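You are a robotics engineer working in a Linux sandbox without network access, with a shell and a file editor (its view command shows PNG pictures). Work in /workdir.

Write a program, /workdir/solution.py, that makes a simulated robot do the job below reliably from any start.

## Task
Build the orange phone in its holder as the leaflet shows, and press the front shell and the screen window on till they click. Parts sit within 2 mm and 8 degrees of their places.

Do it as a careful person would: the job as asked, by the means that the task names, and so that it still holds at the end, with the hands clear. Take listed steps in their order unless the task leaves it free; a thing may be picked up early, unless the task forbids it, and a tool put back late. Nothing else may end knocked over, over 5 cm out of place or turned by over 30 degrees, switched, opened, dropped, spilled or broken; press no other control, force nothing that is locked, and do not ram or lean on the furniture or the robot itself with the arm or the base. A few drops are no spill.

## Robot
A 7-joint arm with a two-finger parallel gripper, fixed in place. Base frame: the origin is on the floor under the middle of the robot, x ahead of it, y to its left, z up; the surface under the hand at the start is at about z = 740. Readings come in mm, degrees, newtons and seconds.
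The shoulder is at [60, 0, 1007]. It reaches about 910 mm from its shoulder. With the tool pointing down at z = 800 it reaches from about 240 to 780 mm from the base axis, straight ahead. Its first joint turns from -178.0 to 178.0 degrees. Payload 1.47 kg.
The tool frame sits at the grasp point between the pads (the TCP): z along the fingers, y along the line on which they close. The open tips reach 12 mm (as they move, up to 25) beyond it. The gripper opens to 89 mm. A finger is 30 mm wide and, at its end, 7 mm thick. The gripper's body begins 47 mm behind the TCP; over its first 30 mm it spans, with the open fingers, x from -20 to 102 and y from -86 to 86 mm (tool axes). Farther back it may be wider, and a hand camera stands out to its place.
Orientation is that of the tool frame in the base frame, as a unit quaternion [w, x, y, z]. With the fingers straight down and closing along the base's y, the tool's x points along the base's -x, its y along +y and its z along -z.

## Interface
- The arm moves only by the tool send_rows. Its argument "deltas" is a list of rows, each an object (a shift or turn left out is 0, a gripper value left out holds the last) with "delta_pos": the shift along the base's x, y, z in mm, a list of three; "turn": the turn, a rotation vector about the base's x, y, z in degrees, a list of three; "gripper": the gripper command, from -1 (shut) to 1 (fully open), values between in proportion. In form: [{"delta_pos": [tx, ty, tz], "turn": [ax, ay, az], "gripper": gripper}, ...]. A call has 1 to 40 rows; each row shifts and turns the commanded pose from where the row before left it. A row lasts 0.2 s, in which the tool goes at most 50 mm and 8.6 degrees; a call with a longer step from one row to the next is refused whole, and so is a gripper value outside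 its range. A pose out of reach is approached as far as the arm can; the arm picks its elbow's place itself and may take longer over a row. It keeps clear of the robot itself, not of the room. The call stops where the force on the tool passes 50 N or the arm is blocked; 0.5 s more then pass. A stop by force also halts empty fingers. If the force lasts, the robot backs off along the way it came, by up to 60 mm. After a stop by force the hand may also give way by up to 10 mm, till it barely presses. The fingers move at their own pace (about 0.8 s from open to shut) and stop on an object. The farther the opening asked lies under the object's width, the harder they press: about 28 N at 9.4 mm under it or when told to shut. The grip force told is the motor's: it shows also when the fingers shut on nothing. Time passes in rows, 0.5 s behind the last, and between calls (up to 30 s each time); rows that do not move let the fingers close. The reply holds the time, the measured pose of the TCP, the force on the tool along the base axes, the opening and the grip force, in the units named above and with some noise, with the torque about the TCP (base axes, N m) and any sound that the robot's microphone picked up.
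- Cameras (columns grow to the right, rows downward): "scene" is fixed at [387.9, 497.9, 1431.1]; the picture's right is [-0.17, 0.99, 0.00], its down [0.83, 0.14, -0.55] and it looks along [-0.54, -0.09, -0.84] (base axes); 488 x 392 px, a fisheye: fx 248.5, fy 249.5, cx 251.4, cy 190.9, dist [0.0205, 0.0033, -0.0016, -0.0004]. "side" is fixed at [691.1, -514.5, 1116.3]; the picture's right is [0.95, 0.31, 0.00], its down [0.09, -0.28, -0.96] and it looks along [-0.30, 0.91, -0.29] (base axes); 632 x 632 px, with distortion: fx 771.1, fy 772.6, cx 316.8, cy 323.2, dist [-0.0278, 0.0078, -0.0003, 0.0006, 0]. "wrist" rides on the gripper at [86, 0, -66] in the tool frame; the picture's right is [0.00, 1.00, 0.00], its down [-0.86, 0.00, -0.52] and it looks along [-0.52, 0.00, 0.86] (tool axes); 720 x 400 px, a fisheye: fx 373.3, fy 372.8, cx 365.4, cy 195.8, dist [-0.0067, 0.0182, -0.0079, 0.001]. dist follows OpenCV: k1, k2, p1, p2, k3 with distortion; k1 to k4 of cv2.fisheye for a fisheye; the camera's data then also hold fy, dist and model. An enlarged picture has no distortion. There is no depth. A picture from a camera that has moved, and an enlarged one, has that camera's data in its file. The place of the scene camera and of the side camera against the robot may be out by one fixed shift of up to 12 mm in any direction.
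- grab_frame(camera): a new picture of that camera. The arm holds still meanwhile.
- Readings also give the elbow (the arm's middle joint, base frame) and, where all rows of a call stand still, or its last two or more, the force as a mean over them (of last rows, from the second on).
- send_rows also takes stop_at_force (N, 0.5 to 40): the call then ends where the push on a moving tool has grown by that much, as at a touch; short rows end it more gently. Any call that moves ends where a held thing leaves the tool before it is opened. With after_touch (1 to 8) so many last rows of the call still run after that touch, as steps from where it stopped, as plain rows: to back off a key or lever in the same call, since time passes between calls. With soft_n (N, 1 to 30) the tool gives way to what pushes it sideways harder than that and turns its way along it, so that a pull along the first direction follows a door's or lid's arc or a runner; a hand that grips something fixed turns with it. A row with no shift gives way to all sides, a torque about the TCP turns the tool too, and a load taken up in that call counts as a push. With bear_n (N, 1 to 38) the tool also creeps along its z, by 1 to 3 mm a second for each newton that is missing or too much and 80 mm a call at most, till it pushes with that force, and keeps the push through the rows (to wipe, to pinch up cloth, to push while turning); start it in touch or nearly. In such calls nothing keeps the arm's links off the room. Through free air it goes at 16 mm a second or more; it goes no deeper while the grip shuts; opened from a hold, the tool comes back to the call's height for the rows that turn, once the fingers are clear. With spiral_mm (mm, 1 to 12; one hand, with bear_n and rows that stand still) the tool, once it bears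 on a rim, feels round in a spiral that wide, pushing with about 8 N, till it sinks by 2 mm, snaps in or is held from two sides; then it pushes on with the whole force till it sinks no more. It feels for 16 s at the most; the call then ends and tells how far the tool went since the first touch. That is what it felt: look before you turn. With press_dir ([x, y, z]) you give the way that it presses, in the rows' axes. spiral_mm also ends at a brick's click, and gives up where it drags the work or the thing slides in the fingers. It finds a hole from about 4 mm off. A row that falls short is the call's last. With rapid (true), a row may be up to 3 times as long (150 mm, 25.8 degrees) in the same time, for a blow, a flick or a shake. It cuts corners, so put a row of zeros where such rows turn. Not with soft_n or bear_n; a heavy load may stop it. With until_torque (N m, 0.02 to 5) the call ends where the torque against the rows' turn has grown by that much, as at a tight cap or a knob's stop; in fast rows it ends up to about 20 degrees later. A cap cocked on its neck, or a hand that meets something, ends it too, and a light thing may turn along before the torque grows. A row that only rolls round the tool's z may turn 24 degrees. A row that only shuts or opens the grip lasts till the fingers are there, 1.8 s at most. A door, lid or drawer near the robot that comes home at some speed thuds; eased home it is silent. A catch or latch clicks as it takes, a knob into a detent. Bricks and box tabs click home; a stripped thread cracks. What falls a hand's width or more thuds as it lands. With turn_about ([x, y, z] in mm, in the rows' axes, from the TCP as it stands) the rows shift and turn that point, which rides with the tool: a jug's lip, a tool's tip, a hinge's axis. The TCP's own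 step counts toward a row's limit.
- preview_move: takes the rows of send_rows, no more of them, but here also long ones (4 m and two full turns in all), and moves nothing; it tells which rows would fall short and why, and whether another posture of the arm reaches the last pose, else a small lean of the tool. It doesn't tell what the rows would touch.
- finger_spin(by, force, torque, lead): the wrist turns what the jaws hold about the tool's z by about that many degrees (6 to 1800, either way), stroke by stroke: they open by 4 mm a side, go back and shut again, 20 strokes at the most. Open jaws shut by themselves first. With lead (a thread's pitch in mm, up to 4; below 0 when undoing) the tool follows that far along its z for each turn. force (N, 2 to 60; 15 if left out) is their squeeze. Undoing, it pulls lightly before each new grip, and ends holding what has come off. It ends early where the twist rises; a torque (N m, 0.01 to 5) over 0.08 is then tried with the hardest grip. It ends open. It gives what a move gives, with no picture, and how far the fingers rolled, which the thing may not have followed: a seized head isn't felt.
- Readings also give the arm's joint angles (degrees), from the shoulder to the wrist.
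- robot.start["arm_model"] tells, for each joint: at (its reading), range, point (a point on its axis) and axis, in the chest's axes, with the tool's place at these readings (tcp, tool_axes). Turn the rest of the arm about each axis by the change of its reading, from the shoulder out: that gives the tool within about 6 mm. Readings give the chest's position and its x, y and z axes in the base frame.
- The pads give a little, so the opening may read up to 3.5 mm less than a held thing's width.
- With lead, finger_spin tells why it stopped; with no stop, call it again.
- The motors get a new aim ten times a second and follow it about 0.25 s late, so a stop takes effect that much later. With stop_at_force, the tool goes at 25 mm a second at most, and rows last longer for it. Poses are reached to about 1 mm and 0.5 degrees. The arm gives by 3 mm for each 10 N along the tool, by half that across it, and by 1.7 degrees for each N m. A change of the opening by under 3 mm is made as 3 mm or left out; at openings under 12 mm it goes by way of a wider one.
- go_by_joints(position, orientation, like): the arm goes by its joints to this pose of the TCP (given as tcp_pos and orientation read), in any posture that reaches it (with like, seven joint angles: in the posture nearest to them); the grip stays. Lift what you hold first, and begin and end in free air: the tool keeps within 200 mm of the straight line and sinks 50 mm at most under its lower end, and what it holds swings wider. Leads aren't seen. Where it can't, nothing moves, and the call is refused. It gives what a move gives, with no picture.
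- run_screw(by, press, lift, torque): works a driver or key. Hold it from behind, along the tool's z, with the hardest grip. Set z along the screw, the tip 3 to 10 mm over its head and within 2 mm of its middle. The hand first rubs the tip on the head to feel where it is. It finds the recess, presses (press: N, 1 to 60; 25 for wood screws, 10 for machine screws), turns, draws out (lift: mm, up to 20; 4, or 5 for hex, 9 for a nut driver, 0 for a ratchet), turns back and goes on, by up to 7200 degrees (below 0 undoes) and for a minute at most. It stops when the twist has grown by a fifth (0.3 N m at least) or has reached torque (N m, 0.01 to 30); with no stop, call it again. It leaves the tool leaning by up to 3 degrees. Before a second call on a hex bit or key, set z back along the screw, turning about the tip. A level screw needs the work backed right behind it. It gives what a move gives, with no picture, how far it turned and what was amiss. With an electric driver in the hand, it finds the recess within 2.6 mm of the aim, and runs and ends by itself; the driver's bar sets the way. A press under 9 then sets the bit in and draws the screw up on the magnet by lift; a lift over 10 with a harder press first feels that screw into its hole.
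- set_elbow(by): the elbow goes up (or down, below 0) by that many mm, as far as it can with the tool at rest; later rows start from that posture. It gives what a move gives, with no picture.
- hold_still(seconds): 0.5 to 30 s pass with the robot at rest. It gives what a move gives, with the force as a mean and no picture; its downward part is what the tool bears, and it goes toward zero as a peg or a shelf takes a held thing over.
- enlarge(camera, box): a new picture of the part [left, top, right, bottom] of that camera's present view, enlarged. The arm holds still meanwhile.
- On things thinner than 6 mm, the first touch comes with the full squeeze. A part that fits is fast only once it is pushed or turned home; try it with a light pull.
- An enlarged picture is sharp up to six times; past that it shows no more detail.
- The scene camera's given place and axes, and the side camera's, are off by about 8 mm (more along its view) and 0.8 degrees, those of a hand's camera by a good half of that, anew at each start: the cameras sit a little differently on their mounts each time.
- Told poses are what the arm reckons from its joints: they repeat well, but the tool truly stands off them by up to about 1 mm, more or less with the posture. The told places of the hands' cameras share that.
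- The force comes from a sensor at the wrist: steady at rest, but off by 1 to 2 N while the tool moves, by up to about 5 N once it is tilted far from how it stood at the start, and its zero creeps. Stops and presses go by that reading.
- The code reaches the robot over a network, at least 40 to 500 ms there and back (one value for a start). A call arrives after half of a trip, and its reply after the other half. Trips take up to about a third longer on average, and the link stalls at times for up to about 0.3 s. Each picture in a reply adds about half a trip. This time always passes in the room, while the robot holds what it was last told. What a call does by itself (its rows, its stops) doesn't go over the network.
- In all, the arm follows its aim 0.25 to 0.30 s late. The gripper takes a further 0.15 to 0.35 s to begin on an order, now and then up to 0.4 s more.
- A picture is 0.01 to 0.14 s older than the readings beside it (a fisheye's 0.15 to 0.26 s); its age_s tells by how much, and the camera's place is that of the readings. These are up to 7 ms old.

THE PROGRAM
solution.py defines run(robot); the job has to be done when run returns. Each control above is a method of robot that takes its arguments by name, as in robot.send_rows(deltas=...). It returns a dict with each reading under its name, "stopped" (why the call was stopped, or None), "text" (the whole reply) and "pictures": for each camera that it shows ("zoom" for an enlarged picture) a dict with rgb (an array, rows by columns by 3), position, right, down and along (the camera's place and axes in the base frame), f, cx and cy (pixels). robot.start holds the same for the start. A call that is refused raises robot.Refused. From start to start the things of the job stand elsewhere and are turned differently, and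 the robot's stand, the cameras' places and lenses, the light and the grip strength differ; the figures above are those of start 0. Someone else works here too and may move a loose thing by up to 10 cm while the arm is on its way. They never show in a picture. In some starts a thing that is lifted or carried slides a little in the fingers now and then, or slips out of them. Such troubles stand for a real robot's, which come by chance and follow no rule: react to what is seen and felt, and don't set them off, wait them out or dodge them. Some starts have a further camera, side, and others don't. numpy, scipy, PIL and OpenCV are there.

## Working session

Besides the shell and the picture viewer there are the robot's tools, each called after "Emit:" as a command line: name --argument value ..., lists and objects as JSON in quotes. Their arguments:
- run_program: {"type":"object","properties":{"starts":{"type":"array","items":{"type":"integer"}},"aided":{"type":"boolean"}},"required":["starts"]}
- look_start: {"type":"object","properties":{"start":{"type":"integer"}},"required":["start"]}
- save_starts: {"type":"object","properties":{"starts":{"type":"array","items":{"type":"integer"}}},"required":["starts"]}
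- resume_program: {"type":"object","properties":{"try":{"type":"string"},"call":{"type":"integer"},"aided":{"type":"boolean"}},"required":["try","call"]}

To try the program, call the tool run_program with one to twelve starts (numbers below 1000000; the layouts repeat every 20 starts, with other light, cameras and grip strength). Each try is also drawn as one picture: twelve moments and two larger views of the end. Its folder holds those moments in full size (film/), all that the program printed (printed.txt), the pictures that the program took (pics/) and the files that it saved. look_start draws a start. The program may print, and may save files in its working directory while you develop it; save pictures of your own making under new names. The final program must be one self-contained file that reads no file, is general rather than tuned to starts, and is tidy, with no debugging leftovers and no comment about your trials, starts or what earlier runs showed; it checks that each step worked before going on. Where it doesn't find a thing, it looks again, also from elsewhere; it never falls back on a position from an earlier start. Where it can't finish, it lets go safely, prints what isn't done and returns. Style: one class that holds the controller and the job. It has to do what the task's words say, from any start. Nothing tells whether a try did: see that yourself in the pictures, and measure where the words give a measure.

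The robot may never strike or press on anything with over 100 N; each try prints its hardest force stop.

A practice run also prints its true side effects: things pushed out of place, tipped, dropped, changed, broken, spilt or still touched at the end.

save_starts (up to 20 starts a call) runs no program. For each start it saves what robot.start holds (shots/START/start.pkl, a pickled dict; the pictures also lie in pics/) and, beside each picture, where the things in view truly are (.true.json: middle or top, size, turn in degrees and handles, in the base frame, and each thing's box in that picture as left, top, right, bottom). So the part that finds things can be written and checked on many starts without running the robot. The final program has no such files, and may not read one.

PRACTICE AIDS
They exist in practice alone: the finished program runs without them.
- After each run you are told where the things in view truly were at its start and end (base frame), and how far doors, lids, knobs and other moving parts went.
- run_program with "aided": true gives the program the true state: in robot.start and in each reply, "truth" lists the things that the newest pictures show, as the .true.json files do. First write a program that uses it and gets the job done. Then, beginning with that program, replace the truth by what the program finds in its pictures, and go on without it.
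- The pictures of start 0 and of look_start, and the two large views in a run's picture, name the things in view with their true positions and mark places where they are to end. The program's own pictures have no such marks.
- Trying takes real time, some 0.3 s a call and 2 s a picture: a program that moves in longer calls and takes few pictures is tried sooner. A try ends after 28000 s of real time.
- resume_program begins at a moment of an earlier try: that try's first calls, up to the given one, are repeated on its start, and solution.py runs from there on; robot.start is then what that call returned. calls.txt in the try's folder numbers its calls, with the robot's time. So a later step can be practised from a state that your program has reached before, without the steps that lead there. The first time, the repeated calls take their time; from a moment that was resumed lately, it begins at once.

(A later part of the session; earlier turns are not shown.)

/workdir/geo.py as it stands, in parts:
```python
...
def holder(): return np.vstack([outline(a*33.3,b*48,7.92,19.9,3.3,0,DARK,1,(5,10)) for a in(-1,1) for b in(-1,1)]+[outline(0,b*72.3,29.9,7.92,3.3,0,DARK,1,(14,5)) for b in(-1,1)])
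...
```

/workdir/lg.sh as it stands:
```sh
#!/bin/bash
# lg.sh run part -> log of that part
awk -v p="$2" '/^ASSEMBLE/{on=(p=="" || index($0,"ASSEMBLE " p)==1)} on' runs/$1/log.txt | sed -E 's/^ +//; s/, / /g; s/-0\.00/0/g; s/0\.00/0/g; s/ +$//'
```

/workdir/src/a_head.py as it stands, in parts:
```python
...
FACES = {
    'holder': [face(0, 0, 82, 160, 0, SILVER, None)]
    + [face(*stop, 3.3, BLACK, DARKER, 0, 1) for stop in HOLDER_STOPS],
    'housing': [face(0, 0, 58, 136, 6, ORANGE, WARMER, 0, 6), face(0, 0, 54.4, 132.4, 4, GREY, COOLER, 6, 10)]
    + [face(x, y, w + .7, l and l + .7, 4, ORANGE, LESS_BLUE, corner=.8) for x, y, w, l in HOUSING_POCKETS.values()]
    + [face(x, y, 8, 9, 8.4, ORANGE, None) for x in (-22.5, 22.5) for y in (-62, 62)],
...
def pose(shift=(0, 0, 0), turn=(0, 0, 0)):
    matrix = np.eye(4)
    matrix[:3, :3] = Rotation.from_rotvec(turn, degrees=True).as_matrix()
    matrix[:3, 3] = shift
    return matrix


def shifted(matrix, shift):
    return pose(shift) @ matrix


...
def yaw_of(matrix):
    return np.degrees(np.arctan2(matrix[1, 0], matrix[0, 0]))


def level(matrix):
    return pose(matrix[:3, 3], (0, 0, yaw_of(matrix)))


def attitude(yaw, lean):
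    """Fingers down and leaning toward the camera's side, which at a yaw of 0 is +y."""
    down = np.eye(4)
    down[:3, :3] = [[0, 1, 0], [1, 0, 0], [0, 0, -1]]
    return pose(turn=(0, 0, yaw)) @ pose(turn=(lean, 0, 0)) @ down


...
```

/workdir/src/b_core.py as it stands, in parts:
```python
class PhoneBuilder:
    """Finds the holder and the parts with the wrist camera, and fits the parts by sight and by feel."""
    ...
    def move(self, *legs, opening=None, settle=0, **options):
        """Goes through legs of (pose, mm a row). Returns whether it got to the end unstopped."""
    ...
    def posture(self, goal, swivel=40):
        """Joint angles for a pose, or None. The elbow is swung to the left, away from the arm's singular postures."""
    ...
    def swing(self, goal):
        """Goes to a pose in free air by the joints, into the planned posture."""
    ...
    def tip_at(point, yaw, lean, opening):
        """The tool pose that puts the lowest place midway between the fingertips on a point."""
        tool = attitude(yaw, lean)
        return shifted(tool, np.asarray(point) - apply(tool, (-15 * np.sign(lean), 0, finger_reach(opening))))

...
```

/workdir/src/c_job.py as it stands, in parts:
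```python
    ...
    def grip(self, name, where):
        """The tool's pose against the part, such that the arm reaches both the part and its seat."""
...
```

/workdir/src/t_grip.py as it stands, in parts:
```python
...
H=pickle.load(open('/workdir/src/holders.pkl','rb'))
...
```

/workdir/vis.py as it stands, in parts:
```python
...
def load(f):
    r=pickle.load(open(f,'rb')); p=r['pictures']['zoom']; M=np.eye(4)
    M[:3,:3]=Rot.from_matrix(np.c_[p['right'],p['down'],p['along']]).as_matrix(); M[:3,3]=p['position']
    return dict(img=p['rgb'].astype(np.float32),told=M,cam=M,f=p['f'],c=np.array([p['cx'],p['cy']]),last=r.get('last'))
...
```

```bash
cd /workdir; ./lg.sh 020_start38 window | cut -c1-220; ./lg.sh 020_start31 window | cut -c1-420 | head -30; grep -h "passed its" runs/020*/log.txt | cut -c1-450
```

```text
ASSEMBLE window
state 297
cand [('1.29' '[-116.50 -88.78]' 1) ('0.74' '[-117.17 -63.14]' 1) ('0.61' '[103.18 79.12]' 1)]
INSPECT window
298 send t=638.1 p=[353.1 319.5 795.5] F=[-0.3 0.1 0.1] o=88.8 [116 29 -69 134 42 43 -28]
fit#128 window f=0.78 d=[0.46 0.17 0] [0 0 -0.10] at [-116.04 -88.60 2.98] [0.01 0 1.12]
fit#129 window f=0.96 d=[-0.10 -0.21 -0.32] [0 0 -0.01] at [-116.14 -88.81 2.65] [0.01 0 1.11]
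fit#130 window f=0.97 d=[-0.07 -0.14 -0.17] [-0.22 0.16 0.06] at [-116.21 -88.95 2.48] [-0.21 0.16 1.17]
300 send t=641.6 p=[317.7 354.3 795.7] F=[-0.2 -0.1 0.4] o=88.8 [122 30 -68 132 43 44 -23]
fit#131 window f=0.93 d=[0 0.30 0] [0 0 0.11] at [-116.14 -88.51 2.65] [0.01 0 1.22]
fit#132 window f=0.99 d=[0.01 -0.08 -0.12] [0 0 -0.02] at [-116.13 -88.59 2.53] [0.01 0 1.20]
fit#133 window f=1.00 d=[0.01 -0.19 -0.27] [-0.19 0.03 -0.03] at [-116.13 -88.71 2.38] [-0.19 0.03 1.20]
inspect [-116.14 -88.73 2.57][0.01 0 1.22]
PICK window
302 send t=643.5 p=[317.6 354.5 791.2] F=[-0.3 -0.1 0.4] o=56.8
303 send t=644.6 p=[317.9 354.2 783.9] F=[0.0 -0.2 0.4] o=56.8
304 send t=650.4 p=[317.9 354.5 767.6] F=[0.1 0.3 0.5] o=56.8  T26
touch True tip -3.93 proud -20.82
fit#134 window f=0.61 d=[-0.13 0.44 0] [0 0 0.14] at [-116.28 -88.29 3.06] [0.01 0 1.36]
305 send t=653.0 p=[319.0 355.3 775.7] F=[-0.2 -0.5 0.4] o=56.8
306 send t=654.9 p=[318.5 355.1 775.8] F=[-0.3 0.0 0.5] o=56.8
307 send t=656.8 p=[318.5 355.0 775.9] F=[-0.3 0.0 0.4] o=56.8
308 send t=658.6 p=[318.5 354.9 775.9] F=[-0.2 0.1 0.3] o=56.8
309 send t=660.5 p=[318.2 355.0 774.9] F=[0.1 -0.2 0.4] o=56.8
310 send t=662.4 p=[318.1 354.9 775.8] F=[-0.2 0.0 0.1] o=56.8
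311 send t=663.9 p=[317.9 354.7 774.9] F=[0.1 -0.1 0.0] o=46.8
312 send t=666.4 p=[317.7 354.4 793.8] F=[-0.4 -0.2 0.3] o=46.8
pick True low -1.32 lean -0 dz -0.49
INSERT window
fit#135 window f=0.87 d=[0.38 -0.61 0] [0 0 -0.12] at [-115.72 -88.96 22.08] [0.06 0.03 1.14]
fit#136 window f=1.00 d=[-0.07 -0.22 -0.19] [-0.36 -0.21 0.11] at [-115.78 -89.18 21.89] [-0.29 -0.19 1.25]
314 send t=670.3 p=[479.2 352.2 793.4] F=[-0.6 -0.3 0.2] o=46.8 [88 44 -56 107 45 54 -34]
fit#137 window f=0.79 d=[0 0.03 0] [0 0 0] at [-0.29 23.49 21.46] [-0.12 -0.01 0.17]
fit#138 window f=0.92 d=[-0.05 -0.16 -0.10] [-0.35 -0.21 0.10] at [-0.34 23.32 21.36] [-0.47 -0.22 0.27]
fit#139 holder f=1.00 d=[-0.12 0.04 0.14] [0 0 -0.02] at [-0.12 0.04 0.14] [0 0 -0.02]
fit#140 shell f=0.73 d=[0.29 -0.14 0] [0 0 0.21] at [0.14 -0.27 5.99] [0 0 0.04]
317 send t=672.1 p=[479.3 352.0 792.3] F=[-0.4 0.2 0.1] o=46.8
318 send t=673.8 p=[479.4 352.3 790.5] F=[-0.2 0.0 1.2] o=46.8
319 send t=675.7 p=[479.6 352.3 790.5] F=[-0.1 0.1 1.5] o=46.8  T6
touch True part-seat [0.06 0 2.64] [0.16 0.06 0.22]
insert True
RELEASE window
320 send t=677.2 p=[479.6 352.2 790.4] F=[-0.2 -0.1 0.7] o=50.8
321 send t=678.7 p=[479.3 352.1 808.6] F=[-0.1 0.0 0.2] o=50.8
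CHECK window
state 321
322 send t=682.0 p=[480.2 351.8 805.4] F=[0.0 -0.1 0.5] o=88.8 [88 43 -56 106 44 55 -33]
fit#141 holder f=1.00 d=[0.17 0.24 -0.06] [0 0 0.03] at [0.17 0.24 -0.06] [0 0 0.03]
fit#142 shell f=0.81 d=[0.10 0.08 0] [0 0 -0.03] at [0.24 -0.20 5.99] [0 0 0.01]
fit#143 window f=0.67 d=[3.07 -1.69 0] [0 0 0.03] at [3.30 22.11 15.89] [0 0 0.03]
324 send t=684.8 p=[480.1 352.2 803.0] F=[-0.2 0.0 0.8] o=0.0
325 send t=686.3 p=[480.7 352.2 795.1] F=[-0.2 -0.2 0.3] o=0.0
326 send t=689.0 p=[480.6 352.3 792.7] F=[-0.3 0.0 1.3] o=0.0  T10
touch True tip 18.47 proud 1.58
327 send t=690.7 p=[480.3 351.9 792.5] F=[-0.4 -0.3 4.5] o=0.0
328 send t=692.4 p=[481.1 352.2 792.2] F=[-0.2 -0.5 9.3] o=0.0
329 send t=694.1 p=[481.5 352.8 792.3] F=[-1.6 -1.4 12.9] o=0.0
330 send t=695.8 p=[481.7 352.8 792.2] F=[-2.5 -1.4 16.4] o=0.0
331 send t=697.5 p=[481.6 352.7 792.0] F=[-1.7 -0.7 19.2] o=0.0
332 send t=699.1 p=[481.2 352.5 790.8] F=[-4.7 -3.5 23.7] o=0.0   {'heard': 'snap'}
333 send t=701.0 p=[481.2 352.4 790.8] F=[-3.6 -1.1 26.1] o=0.0
press None
334 send t=703.4 p=[480.6 351.8 794.9] F=[-0.5 0.0 0.4] o=0.0
335 send t=706.6 p=[480.7 351.9 791.7] F=[-0.1 -0.1 1.0] o=0.0  T13
touch True tip 17.46 proud 0.57
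336 send t=708.3 p=[480.8 352.1 807.6] F=[-0.2 0.0 0.6] o=0.0
check True
=> window True off [3.07 -1.69] picks 1 touches 1 t=708
337 send t=711.4 p=[480.6 351.9 897.3] F=[-0.5 -0.2 0.1] o=0.0 [92 34 -63 103 34 64 -28]
ASSEMBLE window
state 277
cand [('1.31' '[-117.45 -79.79]' -1) ('0.65' '[-117.68 -106.25]' 0) ('0.64' '[-117.18 -55.24]' -1)]
INSPECT window
278 send t=669.6 p=[393.5 220.4 794.6] F=[-0.7 0.0 0.0] o=88.9 [111 24 -75 141 39 39 -40]
fit#131 window f=0.94 d=[0.62 -0.38 0] [0 0 0.03] at [-116.84 -80.17 3.27] [0 0 -0.55]
fit#132 window f=1.00 d=[-0.12 -0.22 -0.35] [0 0 -0.01] at [-116.96 -80.39 2.92] [0 0 -0.56]
fit#133 window f=1.00 d=[-0.17 -0.34 -0.49] [-0.10 0.23 -0.04] at [-117.01 -80.51 2.78] [-0.10 0.23 -0.59]
280 send t=673.7 p=[358.0 255.2 795.8] F=[-0.6 0.2 -0.1] o=88.9 [121 24 -78 143 39 39 -32]
fit#134 window f=0.60 d=[-0.35 0.08 0] [0 0 0.07] at [-117.18 -80.09 3.27] [0 0 -0.48]
fit#135 window f=1.00 d=[0.12 -0.34 -0.55] [0 0 -0.08] at [-117.07 -80.43 2.72] [0 0 -0.56]
fit#136 window f=1.00 d=[0 -0.05 -0.06] [-0.09 0.06 -0.01] at [-117.07 -80.48 2.66] [-0.09 0.05 -0.57]
inspect [-117.07 -80.54 2.71][0 0 -0.56]
PICK window
282 send t=676.3 p=[358.0 254.9 790.9] F=[-0.7 0.1 -0.3] o=56.7
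283 send t=677.7 p=[358.1 254.9 783.7] F=[-0.7 0.2 -0.1] o=56.7
284 send t=683.9 p=[358.1 254.7 767.4] F=[-0.4 0.3 0.2] o=56.7  T26
touch True tip -3.89 proud -20.78
fit#137 window f=0.87 d=[0.06 0.37 0] [0 0 -0.08] at [-117.00 -80.17 3.11] [0 0 -0.64]
285 send t=686.7 p=[357.9 254.8 775.2] F=[-0.6 0.2 -0.1] o=56.7
286 send t=688.3 p=[358.9 254.3 778.9] F=[-2.9 -2.9 10.1] o=27.6  stopped in row 1: the force on the tool passed its limit at 51 N (the readings are from after the stop); the commanded pose is now the measured one
287 send t=690.4 p=[357.8 255.7 776.3] F=[-0.9 0.3 -0.3] o=56.3
pick False
RELEASE window
288 send t=692.2 p=[358.0 254.7 793.4] F=[-0.8 0.0 -0.4] o=56.3
INSPECT window
289 send t=695.4 p=[393.1 219.7 792.7] F=[-0.7 0.1 -0.3] o=88.9 [110 23 -74 141 38 39 -39]
fit#138 window f=0.45 d=[-6.73 1.97 0] [0 0 1.00] at [-123.71 -78.13 3.11] [0 0 0.36]
fit#139 window f=0.51 d=[-0.14 -0.26 -0.44] [0 0 -0.03] at [-123.85 -78.39 2.67] [0 0 0.34]
fit#140 window f=0.59 d=[-0.67 -1.63 -2.20] [-1.33 1.20 -0.69] at [-124.38 -79.76 0.91] [-1.33 1.20 -0.33]
      286 send t=688.3 p=[358.9, 254.3, 778.9] F=[-2.9, -2.9, 10.1] o=27.6  stopped in row 1: the force on the tool passed its limit at 51 N (the readings are from after the stop); the commanded pose is now the measured one 
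      213 send t=456.0 p=[437.3, 308.1, 796.1] F=[-0.1, 0.1, 0.0] o=0.0  stopped in row 11: the force on the tool passed its limit at 50 N (the readings are from after the stop); the commanded pose is now the measured one 
      214 send t=457.6 p=[437.3, 308.6, 795.4] F=[-0.1, 0.5, 2.1] o=0.0 [111, 34, -66, 137, 103, 25, -84] stopped in row 5: the force on the tool passed its limit at 50 N (the readings are from after the stop); the commanded pose is now the measured one 
```

```bash
cd /workdir; cat vf.py; cat rc.py; python vf.py 020_start38 135 138 140 143
```

```text
# vf.py run fitnumbers... [-c cols] [-s size] [-z margin] [-n]
import sys,pickle,os
exec(open('/workdir/src/a_head.py').read())
a=sys.argv[1:]; o=dict(c=4,s=480,z=14,n=0)
for k in list(o):
    if '-'+k in a: i=a.index('-'+k); o[k]=int(a[i+1]); del a[i:i+2]
tiles=[]; run=None
for x in a:
    if not x.split(',')[0].isdigit(): run=x; continue
    ns=[int(t) for t in x.split(',')]; ds=[pickle.load(open('/workdir/runs/%s/fit%04d.pkl'%(run,n),'rb')) for n in ns]
    d=ds[0]; v=d['view']; im=cv2.imread('/workdir/runs/%s/img%04d.jpg'%(run,v['id']))[:,:,::-1]; v['image']=im
    w,l,h=SIZES[d['name']]; P=project(v,apply(d['M'],[(x*(w/2+o['z']),y*(l/2+o['z']),z) for x in(-1,1) for y in(-1,1) for z in(0,h)])).clip(0,im.shape[0])
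    half=np.ptp(P,axis=0).max()/2; mid=(P.min(0)+P.max(0))/2; k=o['s']/(2*half)
    A=np.array([[k,0,-(mid[0]-half)*k],[0,k,-(mid[1]-half)*k]]); t=cv2.warpAffine(np.ascontiguousarray(im[:,:,::-1]),A,(o['s'],o['s']),flags=cv2.INTER_CUBIC)
    t=(255*(t/255.)**.75).astype(np.uint8)
    for d,col in zip(ds,[(0,255,0),(255,0,255),(0,255,255)]):
        if o['n']: break
        ol=outline_of(d['name']); eye=v['camera'][:3,3]; near=((apply(inverse(d['M']),eye)[:2]-ol[:,:2])*ol[:,2:4]).sum(1)>0
        pl=apply(d['M'],np.c_[ol[:,:2],np.where(near,ol[:,5],ol[:,4])]); hid=hidden(pl,eye,d['solids'])
        for p,hh in zip(project(v,pl)@A[:,:2].T+A[:,2],hid): cv2.circle(t,tuple((p*4).astype(int).tolist()),4,(0,0,255) if hh else col,-1,shift=2)
    cv2.putText(t,'%s #%s %s %.2f'%(run.split('start')[1],x,ds[0]['name'],ds[0]['f']),(4,16),0,.5,(0,255,255),1); tiles.append(t)
while len(tiles)%o['c']: tiles.append(tiles[0]*0)
cv2.imwrite('/workdir/v/a.png',np.vstack([np.hstack(tiles[i:i+o['c']]) for i in range(0,len(tiles),o['c'])]))
# rc.py run fit:height ... [-k px/mm] : rectified views of a part with a mm ruler
import sys,pickle
exec(open('/workdir/src/a_head.py').read())
a=sys.argv[1:]; K=10
if '-k' in a: i=a.index('-k'); K=float(a[i+1]); del a[i:i+2]
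tiles=[]
for x in a:
    if ':' not in x: run=x; continue
    n,h=x.split(':'); d=pickle.load(open('/workdir/runs/%s/fit%04d.pkl'%(run,int(n)),'rb')); v=d['view']
    v['image']=cv2.imread('/workdir/runs/%s/img%04d.jpg'%(run,v['id'])).astype(np.float32); w,l,_=SIZES[d['name']]
    xs=np.arange(-round(w/2+4),round(w/2+4),1/K); ys=-np.arange(-round(l/2+6),round(l/2+6),1/K); X,Y=np.meshgrid(xs,ys)
    t=sample(v['image'],project(v,apply(d['M'],np.stack([X,Y,X*0+float(h)],-1)))); t=(255*(t/255)**.7).astype(np.uint8)
    for y in range(-80,81,2):
        r=int(round((ys[0]-y)*K))
        if 0<=r<len(ys): cv2.line(t,(0,r),(14 if y%10==0 else 7,r),(0,255,255),1); (y%10==0) and cv2.putText(t,str(y),(16,r+4),0,.35,(0,255,255))
    for xx in range(-40,41,2):
        c=int(round((xx-xs[0])*K))
        if 0<=c<len(xs): cv2.line(t,(c,0),(c,14 if xx%10==0 else 7),(0,255,255),1)
    e=apply(inverse(d['M']),v['camera'][:3,3]); cv2.putText(t,'%s eye %.0f %.0f %.0f'%(x,*e),(20,t.shape[0]-6),0,.45,(0,255,255)); tiles.append(t)
H=max(t.shape[0] for t in tiles); W=max(t.shape[1] for t in tiles); tiles=[np.pad(t,((0,H-t.shape[0]),(0,W-t.shape[1]),(0,0))) for t in tiles]; c=max(1,min(len(tiles),int(1700/W)))
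while len(tiles)%c: tiles.append(tiles[0]*0)
cv2.imwrite('/workdir/v/a.png',np.vstack([np.hstack(tiles[i:i+c]) for i in range(0,len(tiles),c)]))
```

View /workdir/v/a.png

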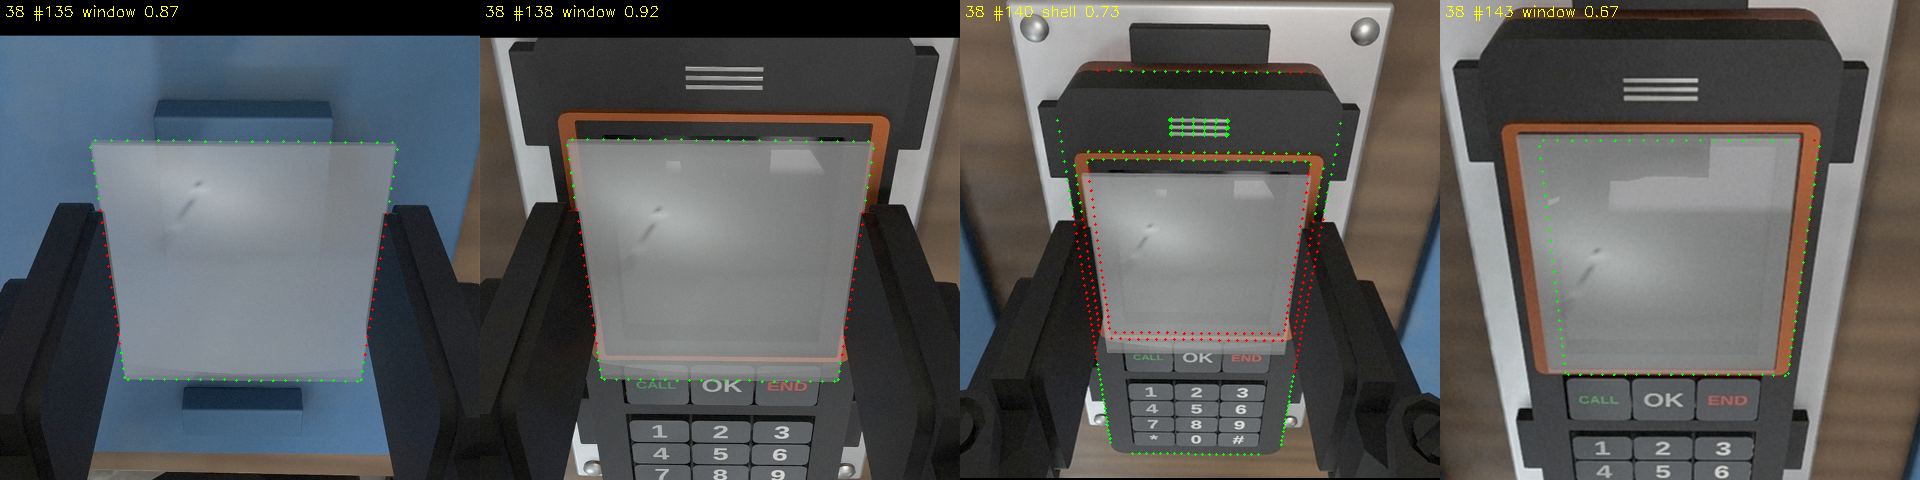

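```bash
cd /workdir; grep -B3 -A1 "passed its" runs/01[6-9]*/log.txt runs/020_start38/log.txt | cut -c1-230; ./lg.sh 020_start22 "number pad" | cut -c1-200 | head -24; cat shots/0/pics/*wrist.true.json | head -c 600
```

```text
runs/016_start0/log.txt-INSPECT cell
runs/016_start0/log.txt-      116 send t=236.6 p=[483.6, 210.7, 855.5] F=[-0.1, 0.1, 0.1] o=88.9   
runs/016_start0/log.txt-      117 go_b t=238.0 p=[484.1, 211.2, 855.3] F=[0.0, -0.3, -0.2] o=88.9 [108, 40, -81, 128, 35, 46, 51]  
runs/016_start0/log.txt:      118 send t=241.6 p=[580.5, 362.4, 825.4] F=[-2.4, -4.0, 2.4] o=88.0 [67, 37, -36, 104, 41, 32, -24] stopped in row 13: the force on the tool passed its limit at 74 N (the readings are from after the s
runs/016_start0/log.txt-   inspect None
runs/016_start0/log.txt-INSPECT cell
runs/016_start0/log.txt-      119 send t=242.4 p=[578.8, 361.4, 854.4] F=[-1.7, -1.1, 0.9] o=88.9   
runs/016_start0/log.txt-      120 go_b t=243.6 p=[579.8, 362.0, 855.4] F=[-0.4, -1.3, 0.2] o=88.9 [83, 45, -58, 102, 57, 45, -32]  
runs/016_start0/log.txt:      121 send t=245.0 p=[606.1, 352.2, 852.1] F=[-2.5, -2.6, 2.6] o=89.1  stopped in row 4: the force on the tool passed its limit at 56 N (the readings are from after the stop); the c 
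runs/016_start0/log.txt-   inspect None
--
runs/016_start1/log.txt-INSPECT right diode
runs/016_start1/log.txt-      339 send t=668.4 p=[481.9, 272.7, 859.0] F=[0.7, 1.5, 0.0] o=88.8   
runs/016_start1/log.txt-      340 go_b t=671.3 p=[481.7, 272.5, 859.3] F=[0.7, 1.5, -0.3] o=88.8 [116, 38, -84, 137, 91, 37, -78]  
runs/016_start1/log.txt:      341 send t=674.7 p=[529.2, 383.9, 840.4] F=[-4.9, -1.6, 2.7] o=89.3 [106, 73, -80, 100, 53, 55, 52] stopped in row 14: the force on the tool passed its limit at 62 N (the readings are from after the s
runs/016_start1/log.txt-   inspect None
--
runs/019_start22/log.txt-      236 send t=474.1 p=[490.2, 219.1, 796.3] F=[0.5, 0.3, 0.2] o=0.0  T12 
runs/019_start22/log.txt-   touch True tip 17.88 proud 0.99
runs/019_start22/log.txt-   RUB [-0.62 -2.34 -0.00]
runs/019_start22/log.txt:      237 send t=474.9 p=[490.1, 219.0, 796.2] F=[0.8, 0.2, -0.3] o=0.0 [85, 23, -54, 137, 97, 22, -99] stopped in row 2: the force on the tool passed its limit at 50 N (the readings are from after the sto
runs/019_start22/log.txt-      238 send t=476.3 p=[489.5, 219.0, 812.1] F=[0.6, 0.0, -0.4] o=0.0   
--
runs/019_start34/log.txt-   fit#91 number pad f=0.66 d=[-0.24 0.18 -0.00] [0.00 -0.00 -0.04] at [0.34 -42.80 9.89] [0.00 0.00 -0.26]
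runs/019_start34/log.txt-      191 send t=441.5 p=[542.0, 201.7, 807.5] F=[-0.3, -0.7, -0.9] o=0.0   
runs/019_start34/log.txt-      192 send t=443.0 p=[542.2, 202.8, 799.2] F=[-0.5, -0.7, -0.8] o=0.0   
runs/019_start34/log.txt:      193 send t=446.3 p=[542.0, 202.3, 795.4] F=[-0.7, -1.0, -0.8] o=0.0  stopped in row 13: the force on the tool passed its limit at 50 N (the readings are from after the stop); the  
runs/019_start34/log.txt-   touch True tip 17.08 proud 0.19
--
runs/020_start38/log.txt-   fit#91 number pad f=0.73 d=[-0.37 0.35 -0.00] [0.00 0.00 0.12] at [0.24 -42.15 9.89] [0.00 0.00 -0.10]
runs/020_start38/log.txt-      211 send t=451.8 p=[437.0, 308.3, 807.4] F=[-0.4, -0.1, 0.2] o=0.0   
runs/020_start38/log.txt-      212 send t=453.2 p=[437.3, 308.4, 799.3] F=[-0.2, 0.0, 0.4] o=0.0   
runs/020_start38/log.txt:      213 send t=456.0 p=[437.3, 308.1, 796.1] F=[-0.1, 0.1, 0.0] o=0.0  stopped in row 11: the force on the tool passed its limit at 50 N (the readings are from after the stop); the commanded pose is now 
runs/020_start38/log.txt-   touch True tip 17.55 proud 0.66
runs/020_start38/log.txt-   RUB [0.02 -0.51 0.00]
runs/020_start38/log.txt:      214 send t=457.6 p=[437.3, 308.6, 795.4] F=[-0.1, 0.5, 2.1] o=0.0 [111, 34, -66, 137, 103, 25, -84] stopped in row 5: the force on the tool passed its limit at 50 N (the readings are from after the s
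runs/020_start38/log.txt-      215 send t=459.1 p=[436.8, 308.2, 811.3] F=[-0.2, 0.0, 0.0] o=0.0   
ASSEMBLE number pad
state 155
cand [('0.93' '[-192.73 -164.63]' 4) ('0.87' '[-192.77 -155.52]' 4) ('0.65' '[101.47 69.98]' 3)]
INSPECT number pad
156 send t=326.9 p=[514.0 247.9 854.6] F=[0.4 -0.2 -0.5] o=0.0
157 go_b t=328.3 p=[514.4 247.8 855.0] F=[0.3 0.2 -0.4] o=0.0 [105 38 -80 133 88 40 -82]
158 send t=332.9 p=[283.5 215.2 803.2] F=[0.5 0.3 -0.1] o=88.8 [167 38 -109 166 75 34 -57]
fit#71 number pad f=0.69 d=[-0.42 0.21 0] [0 0 -0.20] at [-193.17 -164.45 3.00] [0 0 4.00]
fit#72 number pad f=0.67 d=[0.04 0.06 0.11] [0 0 0.01] at [-193.13 -164.40 3.12] [0 0 4.01]
fit#73 number pad f=0.68 d=[0.09 0.13 0.11] [0.56 -0.47 0.04] at [-193.08 -164.32 3.11] [0.57 -0.45 4.04]
160 send t=334.9 p=[261.9 236.7 803.3] F=[0.3 0.2 -0.2] o=88.8 [175 36 -109 166 73 31 -49]  {'out of reach approached as far as the arm can': "row 3 (row 3: the arm would meet the robot's body; short 
inspect None
SURVEY 1
161 send t=335.9 p=[261.9 236.6 803.2] F=[0.5 0.1 -0.1] o=88.8 [175 36 -109 166 73 31 -49]  {'out of reach approached as far as the arm can': "row 2 (row 2: the arm would meet the robot's body; short 
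cand [('1.04' '[-193.15 -164.27]' 4) ('0.49' '[-113.64 -236.55]' -65)]
INSPECT number pad
163 send t=342.4 p=[283.0 216.4 803.1] F=[0.5 0.3 -0.1] o=88.8 [167 38 -108 166 76 34 -57]
fit#74 number pad f=0.64 d=[-0.29 -0.38 0] [0 0 0.01] at [-193.41 -164.68 3.00] [0 0 4.02]
fit#75 number pad f=0.68 d=[0.11 0.15 0.29] [0 0 -0.03] at [-193.31 -164.52 3.29] [0 0 3.99]
fit#76 number pad f=0.66 d=[0.16 0.26 0.35] [0.57 -0.24 -0.06] at [-193.27 -164.41 3.35] [0.58 -0.22 3.96]
165 send t=344.4 p=[262.5 235.6 803.2] F=[0.6 0.2 -0.1] o=88.8 [174 36 -109 166 73 31 -49]  {'out of reach approached as far as the arm can': "row 3 (row 3: the arm would meet the robot's body; short 
inspect None
SURVEY 5
166 send t=345.4 p=[262.7 235.7 803.3] F=[0.5 0.2 0.0] o=88.8 [174 36 -109 166 73 31 -49]  {'out of reach approached as far as the arm can': "row 2 (row 2: the arm would meet the robot's body; short b
{"time_s": 0.0, "things": [{"name": "rear housing", "centre": [343.0, 436.0, 752.0], "size": [58.0, 136.0, 13.0], "yaw": -47.0, "tilt": 0, "foot_top_z": [746.0, 759.0], "box": [713, -32, 780, 107]}, {"name": "phone cell", "centre": [580.0, 249.0, 756.0], "size": [38.0, 56.0, 6.0], "yaw": -44.0, "tilt": 0, "foot_top_z": [753.0, 759.0], "box": [591, 184, 631, 234]}, {"name": "ringer", "centre": [626.0, 210.0, 756.0], "size": [20.0, 20.0, 6.0], "yaw": -44.0, "tilt": 0, "foot_top_z": [753.0, 759.0], "box": [567, 232, 583, 248]}, {"name": "vibrator motor", "centre": [491.0, 152.0, 756.0], "size": [
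```

```bash
cd /workdir; cat src/t_grip2.py; cat src/t_grip.py; grep -h "out of reach" runs/0*/log.txt | cut -c1-260 | sed -E 's/^ +//' | awk '{print}' | sort -u | head -20; python - <<'E'
import pickle
s=pickle.load(open('shots/0/start.pkl','rb')); print(s['arm_model'])
E
```

```text
exec(open('/workdir/src/t_grip.py').read().split("if __name__")[0])
for L in sorted(H):
    b.holder=level(H[L]); b.holder[2,3]=750; b.fitted={'housing':np.eye(4)}; out=[]
    for n,p in(('housing',(-215,50,-4)),('shell',(-119,32,-4))):
        r=''
        for yaw in range(-180,180,15):
            g=b.grip(n,b.holder@pose(p,(0,0,yaw))); r+='-' if g is None else 'o' if g[1,0]>0 else 'F'
        out.append(r)
    print(L,b.holder[:2,3],round(yaw_of(b.holder)),*out)
exec(open('/workdir/src/a_head.py').read()+open('/workdir/src/b_core.py').read()+open('/workdir/src/c_job.py').read())
import pickle,types
np.set_printoptions(precision=0,suppress=True,linewidth=200)
s=pickle.load(open('/workdir/shots/14/start.pkl','rb')); b=PhoneBuilder(types.SimpleNamespace(start=s))
H=pickle.load(open('/workdir/src/holders.pkl','rb'))
if __name__=='__main__':
  print(s['arm_model']['range'])
  b.holder=level(H[14]); b.holder[2,3]=750
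  for yaw,p in((148,(-119,30,-1)),(180,(0,0,9)),(-32,(-119,30,-1))):
    for lean in (-20,-10,0,10,20):
        t=b.holder@b.tip_at(p,yaw,lean,58); print(yaw,lean,b.reaches(t),b.posture(t),b.posture(t,10))
106 send t=259.4 p=[332.4, 245.8, 918.7] F=[-0.2, 0.9, 0.1] o=88.5 [175, 45, -131, 159, 57, 42, -44]  {'out of reach, approached as far as the arm can': "row 6 (row 6: the arm would meet the robot's body; short by 11.0 mm and 1.0 degrees)"}
160 send t=334.9 p=[261.9, 236.7, 803.3] F=[0.3, 0.2, -0.2] o=88.8 [175, 36, -109, 166, 73, 31, -49]  {'out of reach, approached as far as the arm can': "row 3 (row 3: the arm would meet the robot's body; short by 20.0 mm and 0.0 degrees)"}
161 send t=335.9 p=[261.9, 236.6, 803.2] F=[0.5, 0.1, -0.1] o=88.8 [175, 36, -109, 166, 73, 31, -49]  {'out of reach, approached as far as the arm can': "row 2 (row 2: the arm would meet the robot's body; short by 34.0 mm and 2.0 degrees)"}
165 send t=344.4 p=[262.5, 235.6, 803.2] F=[0.6, 0.2, -0.1] o=88.8 [174, 36, -109, 166, 73, 31, -49]  {'out of reach, approached as far as the arm can': "row 3 (row 3: the arm would meet the robot's body; short by 22.0 mm and 0.0 degrees)"}
166 send t=345.4 p=[262.7, 235.7, 803.3] F=[0.5, 0.2, 0.0] o=88.8 [174, 36, -109, 166, 73, 31, -49]  {'out of reach, approached as far as the arm can': "row 2 (row 2: the arm would meet the robot's body; short by 36.0 mm and 2.0 degrees)"}
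180 send t=383.4 p=[262.8, 235.7, 802.9] F=[0.3, 0.4, -0.2] o=88.8 [174, 36, -109, 166, 73, 31, -49]  {'out of reach, approached as far as the arm can': "row 3 (row 3: the arm would meet the robot's body; short by 22.0 mm and 0.0 degrees)"}
2 send t=11.0 p=[453.4, 62.2, 999.6] F=[0.0, 0.2, 0.0] o=88.9 [-129, -107, 35, 120, 89, 155, 175]  {'out of reach, approached as far as the arm can': 'row 9 (row 9: joint 7 at its end (1 is at the shoulder); short by 20.0 mm and 7.0 degrees)'}
348 send t=692.3 p=[303.4, 278.3, 908.2] F=[0.8, 1.5, -0.1] o=88.8 [171, 45, -127, 156, 66, 52, -73]  {'out of reach, approached as far as the arm can': "row 7 (row 7: the arm would meet the robot's body; short by 9.0 mm and 4.0 degrees)"}
360 send t=735.6 p=[417.9, 96.6, 839.7] F=[-0.4, 1.2, -0.1] o=88.8 [121, 118, -99, 146, 85, 93, 29]  {'out of reach, approached as far as the arm can': "row 14 (row 14: the arm would meet the robot's body; short by 16.0 mm and 4.0 degrees)"}
94 send t=196.6 p=[332.0, 253.8, 924.3] F=[0.8, 0.1, -0.4] o=88.5 [175, 45, -130, 158, 56, 42, -42]  {'out of reach, approached as far as the arm can': "row 6 (row 6: the arm would meet the robot's body; short by 10.0 mm and 0.0 degrees)"}
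{'at': [-94.15, -50.65, 63.94, 122.06, 44.08, 87.25, 135.45], 'range': [[-175.0, 175.0], [-116.0, 118.0], [-175.0, 175.0], [-3.0, 181.0], [-175.0, 175.0], [-95.0, 178.0], [-175.0, 175.0]], 'point': [[60.0, 0.0, 0.0], [60.0, 0.0, 0.0], [76.4, 226.0, 185.8], [122.4, 208.0, 203.6], [406.1, 4.8, 242.6], [406.1, 4.8, 242.6], [460.3, -48.4, 145.5]], 'axis': [[0.0, 0.0, 1.0], [0.9974, -0.0724, 0.0], [0.056, 0.7713, 0.634], [0.4794, 0.5363, -0.6947], [0.7125, -0.7, -0.0486], [0.7008, 0.7133, 0.0002], [-0.0003, 0.0006, -1.0]], 'slides': [False, False, False, False, False, False, False], 'tcp': [460.2, -48.3, -4.3], 'tool_axes': [[-1.0, -0.001, 0.0003], [-0.001, 1.0, 0.0006], [-0.0003, 0.0006, -1.0]]}
```

```bash
cd /workdir; cat > src/t_near.py <<'E'
exec(open('/workdir/src/t_grip.py').read().split("if __name__")[0])
for L in sorted(H): print(L,H[L][:2,3],round(yaw_of(H[L])),end=' | ')
print()
b.holder=pose((498,230,750),(0,0,-45))
for p in ((-193,-164,7),(-240,-240,7),(-150,-250,7),(0,-100,7),(0,0,7),(200,-200,7)):
  for lean in (0,15,30):
    t=b.holder@b.tip_at(p,0,lean,41)
    print(p,lean,t[:3,3],*[b.posture(t,s) for s in (40,25,10,0)])
E
python src/t_near.py
```

```text
0 [464. 259.] -45 | 1 [461. 260.] -45 | 2 [494. 234.] -45 | 3 [636. 300.] -45 | 4 [465. -89.] -90 | 5 [ 457. -147.] -91 | 6 [ 460. -186.] -90 | 7 [640. 229.] -45 | 8 [460. -95.] -90 | 9 [533. 253.] -45 | 10 [638. 294.] -46 | 11 [493. 233.] -45 | 12 [527. 337.] -45 | 13 [565. 229.] -45 | 14 [569. 225.] -45 | 15 [566. 155.] -45 | 16 [526. 332.] -45 | 17 [532. 190.] -45 | 18 [462. 328.] -45 | 19 [416. 303.] -45 | 
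(-193, -164, 7) 0 [246. 251. 781.] [156.  40. -94. 156.  61.  47. -35.] [161.  25. -99. 158.  47.  36. -25.] None [ 56.  -6.  -2. 161.  -1.  25.   9.]
(-193, -164, 7) 15 [251. 256. 784.] [167.  40. -94. 163.  83.  33. -46.] None None None
(-193, -164, 7) 30 [246. 251. 785.] None None None None
(-240, -240, 7) 0 [159. 230. 781.] None None None None
(-240, -240, 7) 15 [164. 236. 784.] None None None None
(-240, -240, 7) 30 [159. 231. 785.] None None None None
(-150, -250, 7) 0 [215. 159. 781.] None None None None
(-150, -250, 7) 15 [221. 165. 784.] None None None None
(-150, -250, 7) 30 [216. 160. 785.] None None None None
(0, -100, 7) 0 [427. 159. 781.] [104.  41. -78. 139.  58.  49. -63.] [ 97.  27. -71. 141.  43.  38. -53.] [ 77.  13. -51. 143.  20.  31. -36.] [ 26.   8.  -2. 143.   1.  29. -22.]
(0, -100, 7) 15 [433. 165. 784.] [109.  40. -82. 146.  82.  43. -81.] [104.  26. -75. 147.  72.  29. -77.] [ 87.  12. -58. 149.  54.  17. -66.] [ 30.   5.  -4. 152.  30.  10. -48.]
(0, -100, 7) 30 [428. 160. 785.] [ 113.   40.  -85.  153.  109.   44. -104.] [ 109.   25.  -81.  152.  107.   31. -110.] [  93.   11.  -64.  150.  107.   17. -117.] [  32.    5.   -3.  149.  110.    9. -124.]
(0, 0, 7) 0 [498. 230. 781.] [ 88.  45. -65. 119.  54.  53. -53.] [ 76.  33. -51. 121.  38.  43. -44.] [ 53.  24. -26. 122.  17.  37. -29.] [ 28.  21.  -0. 123.   0.  36. -17.]
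(0, 0, 7) 15 [504. 236. 784.] [ 94.  44. -68. 128.  76.  43. -70.] [ 83.  31. -54. 129.  63.  31. -64.] [ 59.  21. -29. 132.  42.  20. -51.] [ 29.  18.  -0. 134.  17.  15. -33.]
(0, 0, 7) 30 [499. 231. 785.] [ 98.  43. -70. 136. 105.  40. -94.] [ 87.  30. -57. 135. 101.  27. -98.] [  62.   20.  -30.  134.   97.   14. -102.] None
(200, -200, 7) 0 [498. -53. 781.] [ 64.  42. -72. 130.  56.  50. -91.] [ 55.  29. -61. 132.  41.  40. -81.] [ 30.  17. -36. 134.  19.  33. -65.] [ -6.  14.  -0. 135.   0.  31. -52.]
(200, -200, 7) 15 [504. -47. 784.] [  64.   42.  -75.  135.   76.   53. -109.] [  56.   28.  -65.  136.   65.   41. -104.] [ 33.  16. -40. 138.  50.  29. -94.] [ -6.  12.  -1. 140.  33.  23. -83.]
(200, -200, 7) 30 [499. -52. 785.] [  60.   41.  -78.  140.   92.   62. -126.] [  52.   27.  -68.  140.   85.   49. -126.] [  30.   15.  -43.  140.   77.   36. -124.] [ -11.   11.   -1.  141.   69.   27. -120.]
```

```bash
cd /workdir; cat > src/t_near.py <<'E'
exec(open('/workdir/src/t_grip.py').read().split("if __name__")[0])
import json,glob
NM={'phone cell':'cell','vibrator motor':'motor','rear camera':'camera','torch diode':'left diode','aerial strip':'aerial','mouthpiece capsule':'mouthpiece','main board':'board','phone screen':'screen','call key strip':'call keys','rear housing':'housing'}
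T={}
for L in range(20):
    T[L]={}
    for f in glob.glob('/workdir/shots/%d/pics/*.true.json'%L):
        for t in json.load(open(f))['things']:
            n=NM.get(t['name'],t['name'])
            if n in FACES: T[L][n]=pose((*t['centre'][:2],t['foot_top_z'][0]),(0,0,t['yaw']))
    if 'screen' in T[L]: T[L]['window']=T[L]['screen']@pose((89,0,0))
pickle.dump(T,open('/workdir/src/truth.pkl','wb'))
if __name__=='__main__':
  for L in range(20):
    b.holder=level(H[L]); b.holder[2,3]=750; b.fitted={k:np.eye(4) for k in('housing','board','shell')}
    out=[]
    for n in ('number pad','call keys','screen','mouthpiece','earpiece','board'):
        if n not in T[L]: out.append(n[:4]+' ?'); continue
        w=T[L][n]; g=b.grip(n,w)
        if g is None: out.append(n[:4]+' NONE r%d'%np.hypot(w[0,3]-60,w[1,3])); continue
        j=b.posture(w@g); out.append('%s r%d y%d l%d j%d,%d'%(n[:4],np.hypot(w[0,3]-60,w[1,3]),yaw_of(g)-90,np.degrees(np.arccos(-g[2,2]))+.5,j[0],j[3]))
    print(L,' | '.join(out))
E
python src/t_near.py
```

```text
0 numb r326 y-180 l15 j148,142 | call r306 y0 l20 j168,166 | scre r398 y0 l10 j148,144 | mout r369 y-89 l25 j114,154 | earp r405 y0 l25 j86,147 | boar r603 y0 l10 j55,99
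1 numb r332 y0 l10 j169,157 | call r318 y0 l20 j163,164 | scre r405 y0 l10 j146,143 | mout r383 y-89 l25 j110,151 | earp r417 y0 l25 j83,145 | boar r617 y0 l10 j52,95
2 numb r309 y0 l15 j168,164 | call r319 y0 l20 j148,164 | scre r387 y0 l10 j141,146 | mout r410 y-89 l25 j97,148 | earp r453 y0 l25 j67,137 | boar r642 y0 l10 j44,87
3 numb r462 y0 l15 j122,135 | call r472 y0 l20 j109,135 | scre r539 y0 l10 j103,115 | mout r559 y-89 l25 j74,115 | earp r591 y0 l25 j56,111 | boar r793 y0 l25 j24,41
4 numb r285 y0 l15 j153,168 | call r254 y0 l15 j146,175 | scre r353 y0 l10 j120,153 | mout r334 y-89 l25 j70,162 | earp r380 y0 l25 j32,149 | boar r563 y0 l10 j13,108
5 numb r265 y0 l15 j150,173 | call r252 y-180 l20 j95,152 | scre r338 y0 l10 j115,156 | mout r352 y-89 l25 j60,158 | earp r398 y0 l25 j25,146 | boar r582 y0 l10 j4,103
6 numb r251 y0 l10 j138,173 | call r264 y0 l20 j117,175 | scre r328 y0 l10 j109,157 | mout r380 y-89 l25 j52,153 | earp r426 y0 l25 j18,141 | boar r609 y0 l10 j0,96
7 numb r404 y0 l15 j125,146 | call r429 y0 l20 j107,143 | scre r480 y0 l10 j107,128 | mout r546 y-89 l25 j69,121 | earp r586 y0 l25 j45,110 | boar r780 y0 l25 j20,47
8 numb r267 y0 l15 j156,172 | call r248 y-180 l20 j103,153 | scre r339 y0 l10 j121,155 | mout r328 y-89 l25 j78,162 | earp r367 y0 l25 j43,154 | boar r561 y0 l15 j16,112
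9 numb r374 y0 l15 j151,152 | call r370 y0 l20 j140,155 | scre r450 y0 l10 j128,134 | mout r437 y-89 l25 j96,142 | earp r474 y0 l25 j70,134 | boar r671 y0 l10 j42,78
10 numb r467 y0 l15 j122,134 | call r470 y0 l20 j111,136 | scre r543 y0 l10 j103,114 | mout r571 y-89 l25 j71,114 | earp r607 y0 l25 j51,106 | boar r806 y0 l30 j22,40
11 numb r321 y0 l15 j167,162 | call r318 y0 l20 j153,164 | scre r397 y0 l10 j140,144 | mout r418 y-89 l25 j96,146 | earp r460 y0 l25 j66,135 | boar r650 y0 l10 j43,85
12 numb r437 y0 l15 j141,140 | call r425 y0 l20 j133,144 | scre r511 y0 l10 j119,121 | mout r471 y-89 l25 j94,133 | earp r500 y0 l25 j75,130 | boar r705 y0 l10 j40,67
13 numb r363 y0 l15 j146,154 | call r377 y0 l20 j128,153 | scre r440 y0 l10 j123,136 | mout r481 y-89 l25 j82,134 | earp r521 y0 l25 j56,124 | boar r713 y0 l10 j30,62
14 numb r358 y0 l15 j149,155 | call r367 y0 l20 j133,155 | scre r435 y0 l10 j126,137 | mout r468 y-89 l25 j86,135 | earp r503 y0 l25 j63,129 | boar r702 y0 l10 j33,67
15 numb r316 y0 l15 j154,163 | call r327 y0 l20 j135,163 | scre r393 y0 l10 j128,145 | mout r482 y-89 l25 j73,135 | earp r528 y0 l25 j44,120 | boar r711 y0 l10 j23,61
16 numb r427 y0 l15 j146,142 | call r413 y0 l20 j138,146 | scre r501 y0 l10 j124,124 | mout r478 y-89 l25 j93,133 | earp r511 y0 l25 j71,127 | boar r712 y0 l10 j39,63
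17 numb r324 y0 l15 j157,161 | call r336 y0 l20 j138,161 | scre r401 y0 l10 j132,144 | mout r454 y-89 l25 j83,140 | earp r495 y0 l25 j56,128 | boar r685 y0 l10 j32,73
18 numb r388 y0 l15 j162,149 | call r364 y0 l20 j157,155 | scre r459 y0 l10 j138,132 | mout r406 y-89 l25 j114,146 | earp r434 y0 l25 j93,143 | boar r640 y0 l10 j56,89
19 numb r363 y-180 l15 j147,135 | call r334 y0 l20 j169,161 | scre r433 y0 l10 j147,137 | mout r357 y-89 l25 j121,156 | earp r388 y0 l25 j95,151 | boar r590 y0 l10 j60,102
```

```bash
cd /workdir; cat > src/z_near.py <<'E'

def run(robot):
    b=PhoneBuilder(robot); np.set_printoptions(precision=0,suppress=True,linewidth=200)
    am=robot.start['arm_model']; am['range']=[[-400,400]]*7
    b.move((shifted(b.aim,(0,0,100)),40)); b.swing(pose((400,100,950))@attitude(-45,15))
    f=open('log.txt','w')
    for bearing in (0,30,50,65,80):
        for r in (400,340,300,270,240,210,180):
            g=pose((60+r*np.cos(np.radians(bearing)),r*np.sin(np.radians(bearing)),840))@attitude(-45,15)
            for sw in (40,60):
                j=b.posture(g,sw)
                if j is None: print(bearing,r,sw,None,file=f); continue
                x,y,z,w=Rotation.from_matrix(g[:3,:3]).as_quat()
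                try:
                    R=robot.go_by_joints(position=g[:3,3].tolist(),orientation=[w,x,y,z],like=j.tolist()); J=np.array(R['joint angles'])
                    print(bearing,r,sw,j,'ok' if abs(J-j).max()<4 else J,np.array(R['elbow']),R['stopped'] or '',file=f)
                except robot.Refused as e: print(bearing,r,sw,j,'REF',str(e)[:100],file=f)
E
cat src/a_head.py src/b_core.py src/c_job.py src/z_near.py > solution.py
```

```text
(no output)
```

Emit:
run_program --starts '[7]'

```text
start 7: the program ran to its end; ended at 62 s after 66 calls; force stops 0; side effects: none; picture: runs/021_start7/film.png
truly, at the start (base frame, mm): rear housing middle [519.0, 396.0, 752.0], turned -44.0 degrees; phone cell middle [773.0, 204.0, 756.0], turned -47.0 degrees; ringer middle [817.0, 162.0, 756.0], turned -47.0 degrees; vibrator motor middle [679.0, 111.0, 756.0], turned -47.0 degrees; rear camera middle [719.0, 67.0, 756.0], turned -47.0 degrees; torch diode middle [642.0, 77.0, 756.0], turned -47.0 degrees; torch diode middle [682.0, 33.0, 756.0], turned -47.0 degrees; earphone connector middle [757.0, 20.0, 756.0], turned -47.0 degrees; aerial strip middle [736.0, 131.0, 756.0], turned -47.0 degrees; charging connector middle [722.0, -12.0, 756.0], turned -47.0 degrees; mouthpiece capsule middle [605.0, 43.0, 756.0], turned -47.0 degrees; main board middle [835.0, 89.0, 754.0], turned -47.0 degrees; phone screen middle [431.0, 305.0, 755.0], turned -44.0 degrees; earpiece middle [646.0, -1.0, 755.0], turned -47.0 degrees; call key strip middle [446.0, 188.0, 757.0], turned -44.0 degrees; number pad middle [378.0, 250.0, 757.0], turned -44.0 degrees
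truly, at the end (base frame, mm): rear housing middle [519.0, 396.0, 752.0], turned -44.0 degrees; phone cell middle [773.0, 204.0, 756.0], turned -47.0 degrees; ringer middle [817.0, 162.0, 756.0], turned -47.0 degrees; vibrator motor middle [679.0, 111.0, 756.0], turned -47.0 degrees; rear camera middle [719.0, 67.0, 756.0], turned -47.0 degrees; torch diode middle [642.0, 77.0, 756.0], turned -47.0 degrees; torch diode middle [682.0, 33.0, 756.0], turned -47.0 degrees; earphone connector middle [757.0, 20.0, 756.0], turned -47.0 degrees; aerial strip middle [736.0, 131.0, 756.0], turned -47.0 degrees; charging connector middle [722.0, -12.0, 756.0], turned -47.0 degrees; mouthpiece capsule middle [605.0, 43.0, 756.0], turned -47.0 degrees; main board middle [835.0, 89.0, 754.0], turned -47.0 degrees; phone screen middle [431.0, 305.0, 755.0], turned -44.0 degrees; earpiece middle [646.0, -1.0, 755.0], turned -47.0 degrees; call key strip middle [446.0, 188.0, 757.0], turned -44.0 degrees; number pad middle [378.0, 250.0, 757.0], turned -44.0 degrees
```

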